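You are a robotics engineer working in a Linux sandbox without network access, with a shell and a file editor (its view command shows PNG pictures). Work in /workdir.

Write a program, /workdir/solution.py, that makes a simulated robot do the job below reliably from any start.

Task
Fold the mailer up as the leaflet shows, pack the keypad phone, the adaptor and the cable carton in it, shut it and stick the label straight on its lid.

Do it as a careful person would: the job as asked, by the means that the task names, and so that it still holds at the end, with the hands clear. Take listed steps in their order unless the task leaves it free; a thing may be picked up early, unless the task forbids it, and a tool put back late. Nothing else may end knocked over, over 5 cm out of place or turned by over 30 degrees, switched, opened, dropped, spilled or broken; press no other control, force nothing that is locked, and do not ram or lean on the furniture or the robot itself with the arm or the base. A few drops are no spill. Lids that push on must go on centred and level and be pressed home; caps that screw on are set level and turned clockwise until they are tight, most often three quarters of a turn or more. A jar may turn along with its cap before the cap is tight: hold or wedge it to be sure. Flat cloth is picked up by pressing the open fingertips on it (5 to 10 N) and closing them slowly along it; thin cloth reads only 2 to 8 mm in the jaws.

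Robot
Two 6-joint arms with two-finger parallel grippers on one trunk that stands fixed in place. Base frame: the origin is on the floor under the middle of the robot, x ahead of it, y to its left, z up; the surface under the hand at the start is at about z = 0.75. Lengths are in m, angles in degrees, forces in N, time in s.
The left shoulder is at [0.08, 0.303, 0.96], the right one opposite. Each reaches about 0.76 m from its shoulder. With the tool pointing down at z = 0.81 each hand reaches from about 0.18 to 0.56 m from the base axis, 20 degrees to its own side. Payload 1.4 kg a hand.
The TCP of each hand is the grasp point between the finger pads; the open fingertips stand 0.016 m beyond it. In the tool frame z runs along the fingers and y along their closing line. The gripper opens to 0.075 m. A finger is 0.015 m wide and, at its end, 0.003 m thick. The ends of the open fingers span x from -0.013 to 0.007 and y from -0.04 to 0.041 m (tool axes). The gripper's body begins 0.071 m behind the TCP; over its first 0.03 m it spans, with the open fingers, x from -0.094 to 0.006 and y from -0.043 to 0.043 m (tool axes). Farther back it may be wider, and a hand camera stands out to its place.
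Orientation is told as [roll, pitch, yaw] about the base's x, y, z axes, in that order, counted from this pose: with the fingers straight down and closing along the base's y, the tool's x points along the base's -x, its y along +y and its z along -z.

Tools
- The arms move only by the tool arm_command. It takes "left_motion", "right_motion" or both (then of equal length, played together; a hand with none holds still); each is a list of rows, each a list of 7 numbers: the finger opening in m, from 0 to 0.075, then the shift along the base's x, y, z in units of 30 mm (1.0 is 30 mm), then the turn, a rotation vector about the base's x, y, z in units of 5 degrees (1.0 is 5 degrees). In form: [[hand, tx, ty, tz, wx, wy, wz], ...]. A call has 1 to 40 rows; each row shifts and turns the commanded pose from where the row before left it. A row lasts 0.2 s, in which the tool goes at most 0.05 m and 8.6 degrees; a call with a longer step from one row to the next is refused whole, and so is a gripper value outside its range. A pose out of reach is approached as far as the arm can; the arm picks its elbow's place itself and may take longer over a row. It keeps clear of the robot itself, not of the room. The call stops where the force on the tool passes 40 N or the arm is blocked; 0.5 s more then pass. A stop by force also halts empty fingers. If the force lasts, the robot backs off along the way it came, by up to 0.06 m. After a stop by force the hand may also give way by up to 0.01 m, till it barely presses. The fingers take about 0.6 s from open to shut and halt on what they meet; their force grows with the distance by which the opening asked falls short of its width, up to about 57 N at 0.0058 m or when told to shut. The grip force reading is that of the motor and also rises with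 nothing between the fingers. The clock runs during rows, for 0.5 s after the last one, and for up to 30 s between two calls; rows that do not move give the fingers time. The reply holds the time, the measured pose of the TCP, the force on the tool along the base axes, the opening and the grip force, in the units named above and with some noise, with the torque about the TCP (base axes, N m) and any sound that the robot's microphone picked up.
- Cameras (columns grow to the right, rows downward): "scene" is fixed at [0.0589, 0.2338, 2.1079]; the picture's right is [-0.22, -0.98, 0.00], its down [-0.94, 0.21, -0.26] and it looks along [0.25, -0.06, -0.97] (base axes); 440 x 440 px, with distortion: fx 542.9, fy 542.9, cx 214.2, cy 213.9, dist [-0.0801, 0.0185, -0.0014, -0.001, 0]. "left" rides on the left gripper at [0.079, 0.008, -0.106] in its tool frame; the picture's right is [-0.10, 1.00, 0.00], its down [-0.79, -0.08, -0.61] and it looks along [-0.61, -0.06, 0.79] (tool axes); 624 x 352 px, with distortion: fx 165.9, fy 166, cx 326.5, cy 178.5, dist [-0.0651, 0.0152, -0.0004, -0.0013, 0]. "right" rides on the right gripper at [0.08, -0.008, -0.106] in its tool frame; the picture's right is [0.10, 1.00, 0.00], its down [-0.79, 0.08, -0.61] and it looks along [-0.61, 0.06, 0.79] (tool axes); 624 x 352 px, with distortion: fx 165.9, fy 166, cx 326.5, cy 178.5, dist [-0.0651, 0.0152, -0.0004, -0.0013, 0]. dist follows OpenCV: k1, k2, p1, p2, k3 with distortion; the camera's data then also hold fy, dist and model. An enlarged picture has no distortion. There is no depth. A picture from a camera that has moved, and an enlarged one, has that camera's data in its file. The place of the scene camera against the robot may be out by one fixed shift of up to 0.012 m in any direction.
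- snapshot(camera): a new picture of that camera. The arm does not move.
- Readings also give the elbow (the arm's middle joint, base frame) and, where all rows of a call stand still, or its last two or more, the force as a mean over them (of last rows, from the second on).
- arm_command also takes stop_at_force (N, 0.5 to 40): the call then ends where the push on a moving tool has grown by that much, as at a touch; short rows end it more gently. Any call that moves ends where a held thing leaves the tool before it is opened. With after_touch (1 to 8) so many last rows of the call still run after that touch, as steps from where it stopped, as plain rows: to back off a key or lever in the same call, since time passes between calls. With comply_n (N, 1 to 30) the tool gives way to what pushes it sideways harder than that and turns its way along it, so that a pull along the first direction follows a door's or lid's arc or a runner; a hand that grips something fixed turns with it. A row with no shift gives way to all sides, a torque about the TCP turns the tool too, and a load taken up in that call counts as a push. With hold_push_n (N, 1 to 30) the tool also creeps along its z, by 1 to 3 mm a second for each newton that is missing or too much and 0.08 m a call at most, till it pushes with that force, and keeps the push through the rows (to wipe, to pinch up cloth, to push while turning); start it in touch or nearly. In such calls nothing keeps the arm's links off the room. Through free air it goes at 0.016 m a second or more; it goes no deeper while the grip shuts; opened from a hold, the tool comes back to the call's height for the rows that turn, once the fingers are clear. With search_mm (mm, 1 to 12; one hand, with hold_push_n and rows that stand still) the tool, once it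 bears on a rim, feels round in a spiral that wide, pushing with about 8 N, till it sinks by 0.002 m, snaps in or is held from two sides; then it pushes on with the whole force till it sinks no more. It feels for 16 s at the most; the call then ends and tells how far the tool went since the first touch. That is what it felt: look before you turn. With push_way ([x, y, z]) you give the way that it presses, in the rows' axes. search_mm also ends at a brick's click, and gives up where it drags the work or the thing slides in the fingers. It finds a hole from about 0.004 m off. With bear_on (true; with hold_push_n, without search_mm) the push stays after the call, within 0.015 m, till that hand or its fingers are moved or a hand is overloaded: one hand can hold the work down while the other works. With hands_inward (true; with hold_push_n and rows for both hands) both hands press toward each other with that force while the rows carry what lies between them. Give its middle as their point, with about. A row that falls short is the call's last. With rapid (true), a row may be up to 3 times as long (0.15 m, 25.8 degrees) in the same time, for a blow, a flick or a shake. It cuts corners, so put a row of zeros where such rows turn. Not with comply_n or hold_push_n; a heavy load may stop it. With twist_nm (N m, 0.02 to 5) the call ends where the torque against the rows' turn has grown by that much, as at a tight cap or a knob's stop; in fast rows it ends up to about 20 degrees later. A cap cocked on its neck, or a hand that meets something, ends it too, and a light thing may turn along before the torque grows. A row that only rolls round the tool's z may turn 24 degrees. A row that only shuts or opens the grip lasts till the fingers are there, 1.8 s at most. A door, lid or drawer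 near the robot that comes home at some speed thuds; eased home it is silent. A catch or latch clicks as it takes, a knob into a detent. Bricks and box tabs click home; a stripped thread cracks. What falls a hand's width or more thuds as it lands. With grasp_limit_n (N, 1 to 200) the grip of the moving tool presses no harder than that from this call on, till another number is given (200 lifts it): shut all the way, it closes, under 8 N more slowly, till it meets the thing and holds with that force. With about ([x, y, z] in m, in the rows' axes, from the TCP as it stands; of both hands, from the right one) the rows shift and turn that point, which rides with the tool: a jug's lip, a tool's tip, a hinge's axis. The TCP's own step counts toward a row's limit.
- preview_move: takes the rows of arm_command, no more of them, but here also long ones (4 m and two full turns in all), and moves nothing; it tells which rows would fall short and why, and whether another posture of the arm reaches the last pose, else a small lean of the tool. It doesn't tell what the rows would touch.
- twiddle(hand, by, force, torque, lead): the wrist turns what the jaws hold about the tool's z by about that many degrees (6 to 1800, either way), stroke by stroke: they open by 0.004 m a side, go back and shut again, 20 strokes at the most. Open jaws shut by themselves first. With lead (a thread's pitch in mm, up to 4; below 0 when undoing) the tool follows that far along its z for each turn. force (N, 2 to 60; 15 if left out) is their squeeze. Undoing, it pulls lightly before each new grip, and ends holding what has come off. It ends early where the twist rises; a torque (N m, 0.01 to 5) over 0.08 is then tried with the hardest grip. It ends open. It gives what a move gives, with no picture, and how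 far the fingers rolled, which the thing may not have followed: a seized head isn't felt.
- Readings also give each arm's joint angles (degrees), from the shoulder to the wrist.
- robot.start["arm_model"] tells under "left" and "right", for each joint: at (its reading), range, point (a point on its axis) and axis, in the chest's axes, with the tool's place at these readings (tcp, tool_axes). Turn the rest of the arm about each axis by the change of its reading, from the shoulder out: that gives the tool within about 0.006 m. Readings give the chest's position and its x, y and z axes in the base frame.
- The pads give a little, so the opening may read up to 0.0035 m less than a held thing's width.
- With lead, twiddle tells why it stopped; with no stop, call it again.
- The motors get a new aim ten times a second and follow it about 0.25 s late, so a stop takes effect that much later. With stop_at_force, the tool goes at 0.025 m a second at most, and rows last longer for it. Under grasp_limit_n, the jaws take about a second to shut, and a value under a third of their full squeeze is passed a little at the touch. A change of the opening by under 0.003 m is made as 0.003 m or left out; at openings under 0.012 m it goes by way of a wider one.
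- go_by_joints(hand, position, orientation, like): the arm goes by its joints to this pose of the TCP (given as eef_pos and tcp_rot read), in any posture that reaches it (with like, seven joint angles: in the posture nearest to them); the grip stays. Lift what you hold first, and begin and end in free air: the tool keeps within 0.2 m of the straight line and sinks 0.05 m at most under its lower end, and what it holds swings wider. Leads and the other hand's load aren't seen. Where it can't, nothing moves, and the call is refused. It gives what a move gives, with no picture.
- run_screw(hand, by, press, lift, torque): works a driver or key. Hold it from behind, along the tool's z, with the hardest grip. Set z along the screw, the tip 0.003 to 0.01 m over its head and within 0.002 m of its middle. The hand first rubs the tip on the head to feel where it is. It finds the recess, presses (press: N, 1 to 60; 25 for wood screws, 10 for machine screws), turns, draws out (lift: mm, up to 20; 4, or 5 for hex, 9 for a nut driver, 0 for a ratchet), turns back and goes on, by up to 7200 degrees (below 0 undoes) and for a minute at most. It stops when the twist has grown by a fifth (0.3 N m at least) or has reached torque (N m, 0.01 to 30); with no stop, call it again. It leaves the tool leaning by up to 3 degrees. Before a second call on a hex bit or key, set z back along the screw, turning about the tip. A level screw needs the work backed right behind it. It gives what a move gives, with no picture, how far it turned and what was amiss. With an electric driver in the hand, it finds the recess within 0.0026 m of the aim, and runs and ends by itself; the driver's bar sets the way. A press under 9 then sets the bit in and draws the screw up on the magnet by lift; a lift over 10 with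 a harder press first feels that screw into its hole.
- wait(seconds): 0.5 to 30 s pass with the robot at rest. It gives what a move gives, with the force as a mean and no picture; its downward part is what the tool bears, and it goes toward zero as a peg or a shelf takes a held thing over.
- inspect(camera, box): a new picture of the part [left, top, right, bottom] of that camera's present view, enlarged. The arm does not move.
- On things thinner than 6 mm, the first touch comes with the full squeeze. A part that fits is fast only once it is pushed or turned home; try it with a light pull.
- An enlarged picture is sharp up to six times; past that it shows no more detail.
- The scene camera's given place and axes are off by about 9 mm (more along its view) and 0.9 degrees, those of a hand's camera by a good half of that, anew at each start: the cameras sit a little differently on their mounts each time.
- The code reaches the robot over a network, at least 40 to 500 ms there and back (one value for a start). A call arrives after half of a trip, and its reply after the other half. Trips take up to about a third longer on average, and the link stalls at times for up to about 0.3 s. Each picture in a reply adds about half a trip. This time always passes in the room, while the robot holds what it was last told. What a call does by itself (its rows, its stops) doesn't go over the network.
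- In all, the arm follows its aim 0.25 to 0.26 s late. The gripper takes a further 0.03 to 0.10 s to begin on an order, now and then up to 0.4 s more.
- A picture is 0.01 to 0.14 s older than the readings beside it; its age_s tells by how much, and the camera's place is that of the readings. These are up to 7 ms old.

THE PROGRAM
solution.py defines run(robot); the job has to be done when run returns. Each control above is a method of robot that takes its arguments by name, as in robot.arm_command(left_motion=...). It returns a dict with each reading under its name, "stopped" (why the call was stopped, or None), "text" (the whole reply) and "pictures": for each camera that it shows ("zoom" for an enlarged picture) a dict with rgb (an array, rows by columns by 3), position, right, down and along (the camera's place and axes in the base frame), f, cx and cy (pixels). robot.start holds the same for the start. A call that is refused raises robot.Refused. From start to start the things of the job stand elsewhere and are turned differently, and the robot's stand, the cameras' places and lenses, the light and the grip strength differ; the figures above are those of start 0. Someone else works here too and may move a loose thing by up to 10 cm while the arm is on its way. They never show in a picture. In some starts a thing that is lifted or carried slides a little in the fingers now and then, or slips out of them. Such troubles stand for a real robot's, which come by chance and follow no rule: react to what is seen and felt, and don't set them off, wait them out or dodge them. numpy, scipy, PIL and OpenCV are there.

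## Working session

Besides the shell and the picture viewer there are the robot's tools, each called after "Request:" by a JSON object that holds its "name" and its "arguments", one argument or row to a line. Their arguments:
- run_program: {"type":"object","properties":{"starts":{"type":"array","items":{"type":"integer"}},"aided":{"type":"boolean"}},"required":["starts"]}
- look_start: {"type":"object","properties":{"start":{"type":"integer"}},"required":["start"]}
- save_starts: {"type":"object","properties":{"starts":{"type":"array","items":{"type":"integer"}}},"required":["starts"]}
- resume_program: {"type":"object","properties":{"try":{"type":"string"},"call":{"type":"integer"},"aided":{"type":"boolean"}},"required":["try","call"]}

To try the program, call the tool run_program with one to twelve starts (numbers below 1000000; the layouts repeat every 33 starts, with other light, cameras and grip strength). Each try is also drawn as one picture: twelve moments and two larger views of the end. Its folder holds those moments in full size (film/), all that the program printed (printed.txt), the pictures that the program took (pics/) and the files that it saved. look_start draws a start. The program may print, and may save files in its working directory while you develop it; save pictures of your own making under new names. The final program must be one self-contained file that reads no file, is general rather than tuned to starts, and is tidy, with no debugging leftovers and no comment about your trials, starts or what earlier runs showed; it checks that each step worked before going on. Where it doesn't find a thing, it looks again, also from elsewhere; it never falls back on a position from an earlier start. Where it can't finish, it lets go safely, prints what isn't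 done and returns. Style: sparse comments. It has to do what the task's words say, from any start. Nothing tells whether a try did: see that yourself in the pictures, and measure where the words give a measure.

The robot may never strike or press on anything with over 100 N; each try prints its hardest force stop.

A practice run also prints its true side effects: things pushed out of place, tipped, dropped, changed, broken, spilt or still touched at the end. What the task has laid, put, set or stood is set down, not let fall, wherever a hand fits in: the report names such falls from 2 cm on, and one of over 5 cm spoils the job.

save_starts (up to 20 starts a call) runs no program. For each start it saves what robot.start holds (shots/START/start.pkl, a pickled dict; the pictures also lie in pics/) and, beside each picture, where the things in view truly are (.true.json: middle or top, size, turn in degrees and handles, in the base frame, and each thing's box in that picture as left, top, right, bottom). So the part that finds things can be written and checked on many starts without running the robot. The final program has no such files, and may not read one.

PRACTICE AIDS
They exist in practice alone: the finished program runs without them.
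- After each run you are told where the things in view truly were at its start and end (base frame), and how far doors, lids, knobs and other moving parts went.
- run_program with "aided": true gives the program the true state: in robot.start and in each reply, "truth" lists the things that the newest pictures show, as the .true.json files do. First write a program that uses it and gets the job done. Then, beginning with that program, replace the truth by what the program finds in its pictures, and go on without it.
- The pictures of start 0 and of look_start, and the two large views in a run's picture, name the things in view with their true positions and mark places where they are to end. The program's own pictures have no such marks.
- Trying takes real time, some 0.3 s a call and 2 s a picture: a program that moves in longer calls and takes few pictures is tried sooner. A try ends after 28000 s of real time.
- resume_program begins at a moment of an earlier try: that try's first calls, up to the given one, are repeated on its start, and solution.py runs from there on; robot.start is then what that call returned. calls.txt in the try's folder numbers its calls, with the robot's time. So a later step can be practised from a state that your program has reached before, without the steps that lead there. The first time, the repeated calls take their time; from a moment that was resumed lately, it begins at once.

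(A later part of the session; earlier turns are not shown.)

```bash
cd /workdir; cat src/f_shut.py src/g_pack.py src/h_label.py
```

```text
class Shutter(Folder):
    def hold_front(self, hand):
        def at(z, w):
            return self.on_front(hand, 90, w, z, v=0.045, roll=48)

        self.rig.move(0.04, 7.5, **{hand: at(0.13, 0.026)})
        self.rig.follow(hand, [at(0.076, 0.026)], 0.02, 0)
        self.rig.move(0.012, **{hand: at(0.044, 0.026)})
        self.rig.move(0.012, rest=3, **{hand: at(0.044, 0)})
        self.rig.move(0.012, **{hand: at(0.044, 0).pushing(-17 * UP)})

    def on_tuck(self, fold, twist=0, w=0.022, v=0.068):
        """Fingers astride the tuck from the right; they bear on it when twisted by some 25 degrees."""
        R, t = Mailer(self.frame, self.mailer.folds | {"tuck": fold}).placements()["tuck"]
        p = self.frame.into(R @ vec(0.2565, -v, Mailer.CARD / 2 + twist / 10000) + t)
        return self.pose(p, lean("right", 0, 66, fold - 90 + twist), w, (0, 0, 0.004))

    def fold_tuck(self):
        move, start = self.rig.move, max(0, self.mailer.folds["tuck"])
        move(0.04, 7.5, right=self.on_tuck(start, 15, 0.05, 0.14).shifted(0.02 * UP))
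        self.rig.follow("right", [self.on_tuck(start, 15, 0.05, 0.105)], 0.02, 0)
        move(0.015, right=[self.on_tuck(start, 15, 0.04), self.on_tuck(start, 25)])
        self.rig.follow("right", [self.on_tuck(a, 32) for a in (20, 42, 64, 85, 105, 122) if a > start], most=2, within=0.012)
        self.rig.relax("right")
        move(0.015, right=[self.on_tuck(a, 15) for a in (100, 80)] + [self.on_tuck(64, 0, 0.03)])
        move(0.03, right=self.on_tuck(64, 0, 0.03, 0.15).shifted(0.02 * UP))
        self.mailer.folds["tuck"] = 64

    def on_wing(self, hand, fold, out=0.035, behind=0.004, push=0.0, give=0.0):
        turn = lean(hand, 0, np.interp(fold, (60, 170), (55, 63)), 15, np.interp(fold, (20, 70, 140, 170), (22, 10, 45, 55)))
        pose = self.on_panel(f"{hand} wing", {f"{hand} wing": fold}, (0.168, SIDE[hand] * (0.0845 + out), -behind), turn)
        return pose.shifted(-give * self.frame.R[:, 0]).pushing(self.frame.R @ vec(-cos(fold), -SIDE[hand] * sin(fold), 0) * push)

    def fold_wing(self, hand):
        move, start = self.rig.move, max(0, self.mailer.folds[f"{hand} wing"] - 15)
        move(0.04, 7.5, **{hand: self.on_wing(hand, start, 0.085, 0.02).shifted(0.03 * UP)})
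        move(0.02, **{hand: self.on_wing(hand, start, 0.038, 0.03)})
        sweep = ((15, 3, 0.014), (38, 3, 0.019), (65, 2, 0.015), (95, 1.5, 0.006), (125, 1.5, 0), (152, 1.5, 0), (175, 2, 0), (186, 3, 0))
        self.rig.follow(hand, [self.on_wing(hand, a, push=f, give=g) for a, f, g in sweep if a > start + 10], most=4, within=0.012, gate=0.012)
        self.rig.relax(hand)
        move(0.015, **{hand: [self.on_wing(hand, a) for a in (150, 125, 100, 75)] + [self.on_wing(hand, 70, behind=0.05)]})
        self.mailer.folds[f"{hand} wing"] = 92

    def on_corner(self, slope, tuck, w=0.043, reach=0.037, push=0.0):
        """The front fingertip on the tuck, the other towards the lid, which slopes up so much from its crease."""
        R, t = self.mailer.placements()["back"]
        hinge = self.frame.into(R @ vec(0.117, 0.01, Mailer.CARD / 2) + t)
        down_lid, flap = ry(slope)[:, 0], ry(slope + 180 - tuck)
        p = hinge - 0.1045 * down_lid + flap @ vec(reach, 0, -0.0015)
        return self.finger(p, lean("left", max(12, 55 - slope), 0, 90), w, (-1, 0, 0), push * down_lid)

    def shut_lid(self):
        move, rest = self.rig.move, self.mailer.folds["tuck"]
        slope = 180 - self.mailer.folds["back"] - self.mailer.folds["lid"]
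        first = self.on_corner(slope, rest)
        move(0.04, 7.5, left=first.shifted(0.045 * UP))
        self.rig.follow("left", [first.shifted(0.008 * UP)], 0.02, 0)
        way = ((86, 72, 1), (78, 88, 2), (68, 102, 3), (57, 112, 3), (46, 116, 3), (36, 116, 2), (27, 116, 2), (20, 114, 2))
        self.rig.follow("left", [self.on_corner(a, b, push=f) for a, b, f in way if a < slope], most=3, within=0.004)

    def on_top(self, slope, pitch, w, push):
        """The rear fingertip on the lid."""
        R, t = self.mailer.placements()["back"]
        hinge = self.frame.into(R @ vec(0.117, 0.01, Mailer.CARD / 2) + t)
        p = hinge + ry(slope) @ vec(-0.068, 0, 0.0015)
        return self.finger(p, lean("left", pitch, 0, 90), w, (1, 0, 0), -push * ry(slope)[:, 2])

    def press_lid(self):
        way = ((19, 22, 0.047, 5), (15, 8, 0.056, 5), (8, 2, 0.056, 6), (0, 2, 0.056, 8))
        if self.arm["left"].aim.w == OPEN:
            self.rig.move(0.04, 7.5, left=self.on_top(30, 22, 0.047, 0).shifted(0.04 * UP))
        self.rig.relax("left")
        for pose in way:
            self.rig.move(0.006, left=self.on_top(*pose))
        self.rig.move(0.01, rest=2, left=self.on_top(-1, 2, 0.056, 16))
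        self.let_go("left")


SHOULDER = vec(0.06, 0.3)
# where each thing goes in the tray: u, v, the height of what it lies on, and the heading of the hand
BERTHS = {"keypad phone": (0.006, 0, 0.003, -90), "adaptor": (0.005, -0.031, 0.02, 0), "cable carton": (0.005, 0.031, 0.02, 0)}


def turned(frame, turn, along=0.0):
    return Frame(*frame.out((along, 0, 0))[:2], frame.yaw + turn)


def bearing(frame):
    return np.degrees(np.arctan2(*(frame.o[:2] - SHOULDER)[::-1]))


def halfway(a, b):
    """The frame between two others, with the left wrist turned the way that it can go."""
    return Frame(*(a.o + b.o)[:2] / 2, np.mean([bearing(f) + wrap(f.yaw - bearing(f)) for f in (a, b)]))


class Packer(Shutter):
    def others(self, thing):
        return [other for other in self.things if other is not thing]

    def locate(self, thing):
        """Looks for the thing where it was, then over the whole bench, then by its size alone."""
        regions = [(thing.frame.o, 0.16)] if thing.frame else []
        regions += [(vec(0.48, 0.28, BENCH), 0.3), (vec(0.48, -0.1, BENCH), 0.35)]
        for colour, hands in ((thing.colour, ()), ("cold", ("left",))):
            for view, centre, radius in self.views(regions, hands):
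                score, frame = thing.search(view, centre, radius, colour, self.others(thing))
                if score > thing.least:
                    thing.frame = frame
                    return
        raise Trouble(f"the {thing.name} is not to be seen")

    def astride(self, frame, tilt, w, z=0.0):
        return frame.pose((0, 0, z + 0.005), ry(-tilt), w)

    def gap(self, pose, q, cloud):
        """How near the left arm, and these points that ride on its hand, come to the mailer and the room."""
        P = cloud @ pose.R.T + pose.p
        return min(self.room.clearance(P), self.mailer.distance(P), self.mailer.distance(self.arm["left"].links(q)) - 0.038)

    def room_for(self, pose, thing):
        """How near the arm comes to anything but this thing."""
        arm, cloud = self.arm["left"], hand_cloud(pose.w)
        gaps = [self.gap(pose, arm.inverse(pose, arm.q)[0], cloud)]
        for other in self.others(thing):
            u0, u1, v0, v1 = other.box()
            u, v, z = other.frame.into(cloud @ pose.R.T + pose.p).T
            gaps.append(np.max([u0 - u, u - u1, v0 - v, v - v1, z - other.height], 0).min())
        return min(gaps)

    def travel(self, *turns, cloud=hand_cloud(OPEN)):
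        """Takes the left hand to the last of these poses, turning through the others, round the open lid."""
        arm, goal = self.arm["left"], turns[-1]
        turns, best = (arm.aim, *turns), (np.inf, None)
        height = max(arm.aim.p[2], goal.p[2]) - BENCH
        near, far = self.frame.out([(-0.02, 0.26, height), (0.12, 0.33, height)])
        for detour, timing in itertools.product(((), (near,), (far,), (near, far), (far, near)), (1, 0.5, 2)):
            corners = np.array([arm.aim.p, *detour, goal.p])
            run = np.r_[0, np.linalg.norm(np.diff(corners, axis=0), axis=1).cumsum()]
            way, q, cost = [], arm.q, 3 * run[-1]
            for s in np.arange(1, 13) / 12:
                k, part = divmod(0.9999 * s ** timing * (len(turns) - 1), 1)
                p = [np.interp(s * run[-1], run, axis) for axis in corners.T] + 0.015 * sin(180 * s) * UP
                way.append(Pose(p, turns[int(k)].towards(turns[int(k) + 1], part).R, goal.w))
                q, miss = arm.inverse(way[-1], q)
                cost += (max(0.025 - self.gap(way[-1], q, cloud), 0) / 0.01) ** 2 + (miss / 0.01) ** 2
                if cost > best[0]:
                    break
            else:
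                best = cost, way
        for _ in range(2):
            if self.rig.move(0.04, 7.5, left=best[1]):
                return True
            best = None, goal
        return False

    def withdraw(self):
        self.rig.move(0.03, options={"grasp_limit_n": 200}, left=self.arm["left"].aim.shifted(0.03 * UP))
        self.travel(parked("left"))

    def grasp_cost(self, thing, frame, tilt):
        """How awkward it is to take or set down the thing with the hand heading along this frame."""
        pose = self.astride(frame, tilt, min(OPEN, thing.width + 0.024))
        high = pose.shifted(0.075 * UP)
        if not self.arm["left"].reaches(high, pose.shifted(0.004 * pose.R[:, 2])):
            return np.inf
        gap = min(self.room_for(pose, thing), self.room_for(high, thing))
        return (max(0.012 - gap, 0) / 0.005) ** 2 + ((tilt - 32) / 14) ** 2 if gap > 0.002 else np.inf

    def grasps(self, thing, frame, tilts=(-10, 0, 10, 20, 27, 33, 39, 44)):
        found = [(self.grasp_cost(thing, turned(frame, turn), tilt), turn, tilt) for turn in (0, 180) for tilt in tilts]
        return sorted(g for g in found if g[0] < np.inf)

    def packing_grasps(self, thing, frame):
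        return self.grasps(thing, frame, (5, 15, 27, 33, 39, 44) if BERTHS[thing.name][3] else (27, 33, 39, 44))

    def approach(self, thing, turn, tilt):
        frame, w = turned(thing.frame, turn), min(OPEN, thing.width + 0.024)
        first = halfway(Frame(*PARK["left"][:2], 30), frame)
        return [self.astride(first, tilt, w, 0.13)] + [self.astride(frame, tilt, w, z) for z in (0.1, 0.065, 0.03, 0)]

    def feasible(self, thing, grasps):
        return [g for g in grasps[:6] if self.rig.previews("left", self.approach(thing, *g[1:]))]

    def holds(self, thing):
        return 0.014 < self.arm["left"].reading.w < thing.width + 0.008

    def pick(self, thing, turn, tilt):
        """Takes the thing, unless the hand's camera shows that it is not where it was."""
        move = self.rig.move
        *swing, high, low, down = self.approach(thing, turn, tilt)
        self.travel(*swing)
        move(0.02, left=high)
        if thing.doubts < 2 and not thing.in_place(self.eyes.look("left")):
            thing.doubts += 1
            return False
        thing.doubts = 0
        self.rig.follow("left", [low], 0.015, 1)
        arrived = move(0.01, left=down)
        self.rig.relax("left")
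        if arrived and self.arm["left"].lag[2] > -0.009:
            move(1, rest=5, options={"grasp_limit_n": 24}, left=down.opened(0))
            if self.holds(thing):
                move(0.02, left=high.opened(0))
            if self.holds(thing):
                return True
        move(0.01, rest=2, left=self.arm["left"].aim.opened(down.w).shifted(0.002 * UP))
        move(0.015, left=high)
        return False

    def bring(self, thing, taken, tilt, frame, goal):
        """Carries the thing from the frame in which it was taken to a pose that heads along this other one."""
        down = self.astride(taken, tilt, 0)
        load = (thing.frame.out(corners_of(*thing.box())) - down.p) @ down.R
        cloud = np.r_[hand_cloud(thing.width), np.linspace(load, np.roll(load, 1, 0), 6).reshape(-1, 3)]
        return self.travel(self.astride(halfway(taken, frame), tilt, 0), goal, cloud=cloud) and self.holds(thing)

    def set_down(self, thing, low, rise):
        """Lowers the thing to this pose and lets go; says whether it was in hand till then."""
        move = self.rig.move
        self.rig.follow("left", [low.shifted(0.8 * rise)], 0.015, 1)
        move(0.012, left=low.shifted(-0.003 * UP))
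        self.rig.relax("left")
        held, free = self.holds(thing), low.opened(max(self.arm["left"].reading.w, thing.width) + 0.009)
        move(1, rest=2, left=free.shifted(-0.001 * UP))
        move(0.015, left=free.shifted(rise))
        return held

    def shift(self, thing, needed):
        """Moves the thing to a free place from which it can be packed; says whether it is there now."""
        grasps, plans = self.feasible(thing, self.grasps(thing, thing.frame)), []
        if not grasps:
            self.draw(thing)
            return False
        for cost, place in self.room.spots(thing, needed, self.others(thing)):
            if plans and cost > min(plans)[0]:
                break
            if self.packing_grasps(thing, place):
                plans += [(cost + (c + self.grasp_cost(thing, place, tilt)) / 3, turn, tilt, *place.place) for c, turn, tilt in grasps[:3]]
                plans = [p for p in plans if p[0] < np.inf]
        if not plans:
            raise Trouble(f"there is no free place for the {thing.name}")
        _, turn, tilt, *place = min(plans)
        place, rise = Frame(*place), 0.06 * UP
        low = self.astride(place, tilt, 0)
        done = (self.pick(thing, turn, tilt) and self.bring(thing, turned(thing.frame, turn), tilt, place, low.shifted(rise))
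                and self.set_down(thing, low, rise))
        if done:
            thing.frame = turned(place, turn)
        self.withdraw()
        return done

    def draw(self, thing):
        """Slides the thing under a fingertip to where it can be taken."""
        start, near = thing.frame, np.minimum(self.room.low, self.room.around(*self.others(thing)))
        near = np.minimum(near, self.room.distances(self.room.top.painted(*self.mailer.polygons().values())))
        shifts = np.moveaxis(np.mgrid[-0.24:0.07:0.03, -0.15:0.25:0.03], 0, 2).reshape(-1, 2)
        lengths = np.linalg.norm(shifts, axis=1)
        cost = 10 * lengths + sum(self.room.crowding(near, start.place + s * np.c_[shifts, 0 * lengths], [thing.box()], 0.012)
                                  for s in np.linspace(0.15, 1, 6))
        for k in cost.argsort():
            ends = [Frame(*(start.o[:2] + s * shifts[k]), start.yaw) for s in (1, 0.88)]
            if lengths[k] < 0.02 or not all(self.grasps(thing, end, (20, 33, 42)) for end in ends):
                continue
            for pitch, yaw in ((30, 0), (42, 0), (15, 0), (0, 0), (42, 90), (52, 90), (60, 90), (0, 90), (-15, 90), (-15, 0), (-28, 90)):
                first = start.pose((0, 0, thing.height + 0.002), rz(bearing(start) - start.yaw) @ lean("left", pitch, 0, yaw), 0)
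                last, pull = first.shifted(ends[0].o - start.o), 2.5 * unit(ends[0].o - start.o)
                way = [first.shifted(0.1 * UP - 0.06 * first.R[:, 2]), first.shifted(0.05 * UP), first.shifted(0.01 * first.R[:, 2]), last]
                if (self.arm["left"].reaches(*way[1:]) and min(self.room_for(first.towards(last, s), thing) for s in (0, 0.3, 0.6, 1)) > 0.004
                        and self.rig.previews("left", way)):
                    self.travel(way[0])
                    self.rig.follow("left", [way[1], first.shifted(0.012 * UP)], 0.02, 1)
                    self.rig.move(0.01, left=[first, first.pushing(-4 * UP), first.pushing(pull - 4 * UP), last.pushing(pull - 4 * UP), last.pushing(-3 * UP)])
                    self.let_go("left", 0.06 * UP)
                    self.withdraw()
                    thing.frame = ends[0]
                    return
        raise Trouble(f"the {thing.name} is out of reach")

    def in_tray(self, thing):
        return (abs(self.frame.into(thing.frame.o)[:2]) < (0.05, 0.085)).all()

    def berth(self, thing, turn, tilt):
        """The frame of the thing's place in the tray, and the poses beside the tray, over that place and down in it."""
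        u, v, z, heading = BERTHS[thing.name]
        frame = turned(Frame(*self.frame.out((u, v, 0))[:2], self.frame.yaw + heading), 0, -cos(turn) * thing.pins / 2)
        low = self.frame.swung(self.astride(frame, tilt, 0, z), (u - 0.025, 0, z), ry(-9 if heading else min(0, tilt - 33)))
        return frame, *(low.shifted(self.frame.R @ (-0.014, aside, 0.088 - z)) for aside in (0.22 - v, 0)), low

    def lay_in(self, thing, turn, tilt):
        frame, beside, _, _ = self.berth(thing, turn, tilt)
        if not self.bring(thing, turned(thing.frame, turn), tilt, frame, beside):
            return False
        self.track()
        _, beside, over, low = self.berth(thing, turn, tilt)
        done = self.rig.move(0.03, left=[beside, over]) and self.holds(thing) and self.set_down(thing, low, over.p - low.p)
        self.rig.move(0.03, left=beside.opened(self.arm["left"].aim.w))
        return done

    def pack(self, thing):
        for _ in range(7):
            self.find()
            self.locate(thing)
            if self.in_tray(thing):
                break
            grasps = self.feasible(thing, self.packing_grasps(thing, thing.frame))
            if not grasps:
                self.shift(thing, self.room.needed({"pack": self.frame.place}, []))
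                continue
            done = self.pick(thing, *grasps[0][1:]) and self.lay_in(thing, *grasps[0][1:])
            self.withdraw()
            if done:
                break
        else:
            raise Trouble(f"the {thing.name} could not be packed")
        self.things.remove(thing)


LID = 0.0665


class Labeller(Packer):
    def on_label(self, frame, z, w=0.0, back=0.0, left=0.0, tip=0.0, pitch=58):
        """The right fingers on the near right corner of a label that lies at this height."""
        p = (0.014 - LABEL[0] / 2 - back, 0.007 - LABEL[1] / 2 + left, z)
        return frame.pose(p, rx(-tip) @ lean("right", pitch, 38, -90), w)

    def find_label(self):
        for view, centre, radius in self.views([(vec(0.5, -0.27, BENCH), 0.28), (vec(0.5, 0, BENCH), 0.5)], ("right",)):
            score, rough = search_label(view, centre, radius)
            label, _, share = fit_label(view, rough, FEEDER_HEIGHT, vec(0.01, 0.01, 1e-4, 1e-4, 1e-4, 0.1), (8, 4, 3))
            if score > 0.75 and share > 0.5:
                self.label = label
                return
        raise Trouble("the label is not to be seen")

    def pinch_label(self):
        """Takes the label by its corner, where it stands out from the feeder; gives the height at which it did."""
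        move, follow, label = self.rig.move, self.rig.follow, self.label
        move(0.04, 7.5, right=self.on_label(label, FEEDER_HEIGHT + 0.07, 0.03, 0.05, -0.01))
        move(0.02, right=self.on_label(label, FEEDER_HEIGHT + 0.045, 0.03, 0.035, -0.01))
        label, z, share = fit_label(self.eyes.look("right", (236, 60, 436, 220)), label, FEEDER_HEIGHT,
                                    vec(0.015, 0.015, 0.015, 0.03, 0.03, 0.08), (40, 24, 12, 6, 3))
        if share < 0.7:
            return None
        self.label = label
        follow("right", [self.on_label(label, z + 0.008, 0.03, 0.03, -0.01)], 0.02, 0)
        follow("right", [self.on_label(label, z + 0.002, 0.028)], 0.01, 1)
        move(0.005, rest=3, right=self.on_label(label, z + 0.002))
        self.rig.relax("right")
        return z

    def peel_label(self, z):
        way = ((0.01, 0, 0, 0), (0.022, -0.003, 0.003, 5), (0.036, -0.006, 0.008, 10), (0.05, -0.008, 0.014, 14),
               (0.065, -0.01, 0.02, 14), (0.08, -0.01, 0.026, 10), (0.1, 0, 0.03, 0))
        for up, back, left, tip in way:
            moved = self.rig.move(0.008, right=self.on_label(self.label, z + up, 0, back, left, tip))
            if not moved or np.linalg.norm(self.arm["right"].lag) > 0.025:
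                return False
        return True

    def take_label(self):
        for _ in range(5):
            self.find_label()
            z = self.pinch_label()
            if z is not None and self.peel_label(z):
                return
            here = self.arm["right"].actual
            self.rig.move(0.01, rest=1, right=[here.opened(self.arm["right"].aim.w), here.opened(0.03)])
            self.let_go("right", self.label.R @ (-0.06, -0.02, 0.02))
            self.park("right")
        raise Trouble("the label could not be taken off the feeder")

    def see_label(self, near):
        """The label's frame on the lid, if it is seen there."""
        view = self.eyes.overview(near.o + LID * UP, 0.14)
        frame, _, share = fit_label(view, near, LID, vec(0.015, 0.015, 1e-4, 1e-4, 1e-4, 0.15), (24, 14, 8, 4, 3))
        top = Map(view, frame.o, 0.06, 0.002, LID)
        return frame if share > 0.4 and top.mean(top.plain - top.dark, frame, oblong(*LABEL)) > 0.4 else None

    def lay_label(self, goal):
        """Lays the label on the lid and puts it straight; gives the frames in which it is held and seen."""
        move, held = self.rig.move, turned(goal, -2, -0.007)
        move(0.03, right=[self.on_label(held, 0.16), self.on_label(held, LID + 0.052, 0, -0.008, 0, -8)])
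        way = ((0.04, -0.01, -8), (0.03, -0.009, -7), (0.02, -0.005, -4), (0.01, -0.0015, 0))
        move(0.006, right=[self.on_label(held, LID + z, 0, back, 0, tip) for z, back, tip in way])
        for attempt in range(4):
            self.rig.follow("right", [self.on_label(held, LID + 0.004)], 0.006, 0)
            seen = self.see_label(goal)
            if seen is None or seen.near(goal, 0.004, 1.2) or attempt == 3:
                return held, seen
            lifted = self.on_label(held, LID + 0.011)
            held = Frame(*goal.out(seen.into(held.o))[:2], held.yaw + goal.yaw - seen.yaw)
            move(0.006, 3, right=[lifted, self.on_label(held, LID + 0.011)])

    def on_patch(self, place, u, v, over=0.0, force=0.0):
        """The left fingertip on the label."""
        return place.pose((u, v, LID + over), lean("left", 8, 22, 90), 0, (0.006, 0, TIP), -force * UP)

    def dab(self, place, spots):
        for u, v in spots:
            above, on = self.on_patch(place, u, v, 0.007), self.on_patch(place, u, v, force=5)
            self.rig.move(0.02, left=[above, self.on_patch(place, u, v, 0.001), on, on, above])

    def press_label(self, held, place):
        """Tacks the label down with the left hand, takes the right one away, and presses all of it on."""
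        move = self.rig.move
        move(0.04, 7.5, left=self.on_patch(place, 0.013, 0.036, 0.08))
        self.rig.follow("left", [self.on_patch(place, 0.013, 0.036, 0.008)], 0.02, 0)
        self.dab(place, [(0.013, 0.036), (0, 0.018), (0.013, 0)])
        for _ in range(3):
            if move(0.004, left=[self.on_patch(place, 0, 0, 0.007), self.on_patch(place, 0, 0, force=8)]):
                break
        move(0.006, rest=1, right=self.on_label(held, LID + 0.014, 0.016, -0.006))
        move(0.006, right=[self.on_label(held, LID + 0.014, 0.016, back, left) for back, left in ((0.004, -0.006), (0.012, -0.014), (0.025, -0.03))])
        move(0.03, right=self.on_label(held, LID + 0.06, 0.016, 0.04, -0.06))
        self.park("right")
        move(0.01, left=self.on_patch(place, 0, 0, 0.007))
        self.dab(place, [(0.0128 * u * (-1) ** v, 0.018 * v) for v in range(2, -3, -1) for u in range(-2, 3)])
        self.let_go("left")
        self.park("left")
```

```bash
cd /workdir; ls runs | tail -14; grep -n "####\|STOP" runs/091_start1/log.txt | cut -c1-260; grep -n "####\|STOP" runs/091_start15/log.txt | cut -c1-260
```

```text
088_start7
088_start8
091_start1
091_start10
091_start13
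091_start14
091_start15
091_start17
091_start22
091_start3
091_start4
091_start6
091_start7
091_start8
9:#### survey call 21 t=27 real 56
10:21 #### m[2 3 1] 1 
66:#### make_room call 64 t=98 real 176
67:64 #### m[2 3 1] 1 
84:#### place_blank call 123 t=186 real 345
85:123 #### m[5 2 2] 0 
163:#### fold_ends call 194 t=318 real 627
164:194 #### m[5 2 2] -0 
237:#### fold_left_ears call 259 t=436 real 994
238:259 #### m[5 3 2] 0 bw=85 fw=87 lbe=92 lfe=92 llwg=2
266:#### fold_right_ears call 283 t=480 real 1151
267:283 #### m[5 3 1] 1 bw=86 fw=87 lbe=93 lfe=94 llwg=2 rfe=86
305:#### fold_left_side call 314 t=534 real 1440
306:314 #### m[10 3 1] -1 fw=88 lbe=90 lfe=90 liw=99 low=90 lwt=81 rbe=88 rfe=88
347:#### fold_right_side call 348 t=587 real 1678
348:348 #### m[9 2 1] 0 lbe=90 lfe=90 liw=99 low=90 lwt=81 rbe=90 rfe=90 riw=97 row=90 rwt=83
472:#### pack_all call 437 t=723 real 1994
473:437 #### m[6 3 1] -1 llwg=2
488:  [448] STOP stopped in row 4 (right hand): the held thing left the tool; the commanded pose is now the measured one [0.4, -0.7, -0.9] [-0.6, 0.8, -1.3]
496:  [455] STOP stopped in row 3 (right hand): the held thing left the tool; the commanded pose is now the measured one [1.0, 1.0, 0.8] [-0.3, -0.7, -0.5]
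555:#### fold_flaps call 508 t=848 real 2468
556:508 #### m[6 2 1] 0 
580:#### shut call 529 t=880 real 2551
581:529 #### m[7 3 1] 0 
652:  [595] STOP stopped in row 4 (left hand): the force on the tool passed its limit at 40 N (the readings are from after the stop); the commanded pose is now the measured one [0.4, -0.4, 0.4] [0.3, -0.5, 0.3]
664:#### stick_label call 602 t=999 real 2838
665:602 #### m[6 3 1] 0 
9:#### survey call 21 t=30 real 69
10:21 #### m[-2 1 1] 1 
13:#### make_room call 21 t=30 real 71
14:21 #### m[-2 1 1] 1 
32:#### place_blank call 81 t=135 real 278
33:81 #### m[0 4 2] 1 
109:#### fold_ends call 150 t=276 real 596
110:150 #### m[0 3 2] 0 
176:#### fold_left_ears call 208 t=393 real 964
177:208 #### m[1 4 1] 1 bw=86 fw=86 lbe=90 lfe=90
205:#### fold_right_ears call 232 t=439 real 1115
206:232 #### m[1 4 1] 1 bw=87 fw=87 lbe=93 lfe=93 rfe=86
244:#### fold_left_side call 263 t=497 real 1391
245:263 #### m[6 3 1] -1 fw=86 lbe=90 lfe=90 liw=100 low=90 lwt=80 rbe=88 rfe=88
285:#### fold_right_side call 296 t=554 real 1686
286:296 #### m[1 2 1] 1 lbe=90 lfe=90 liw=100 low=90 lwt=80 rbe=90 rfe=90 riw=97 row=90 rwt=83
425:#### pack_all call 395 t=716 real 2075
426:395 #### m[0 4 1] 0 
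447:  [412] STOP stopped in row 7 (right hand): the held thing left the tool; the commanded pose is now the measured one [1.7, 0.2, 0.8] [0.1, -0.6, 0.6]
503:#### fold_flaps call 462 t=844 real 2573
504:462 #### m[-2 4 1] 0 
526:#### shut call 481 t=876 real 2658
527:481 #### m[2 4 1] 0 
579:  [528] STOP stopped in row 4 (left hand): the force on the tool passed its limit at 40 N (the readings are from after the stop); the commanded pose is now the measured one [0.7, 1.3, -0.4] [0.6, -0.1, 0.2]
598:  [546] STOP stopped in row 4 (left hand): the force on the tool passed its limit at 40 N (the readings are from after the stop); the commanded pose is now the measured one [-0.8, 1.1, 1.0] [-0.5, 0.9, -0.2]
609:#### stick_label call 552 t=1000 real 2967
610:552 #### m[2 4 1] 0 
```

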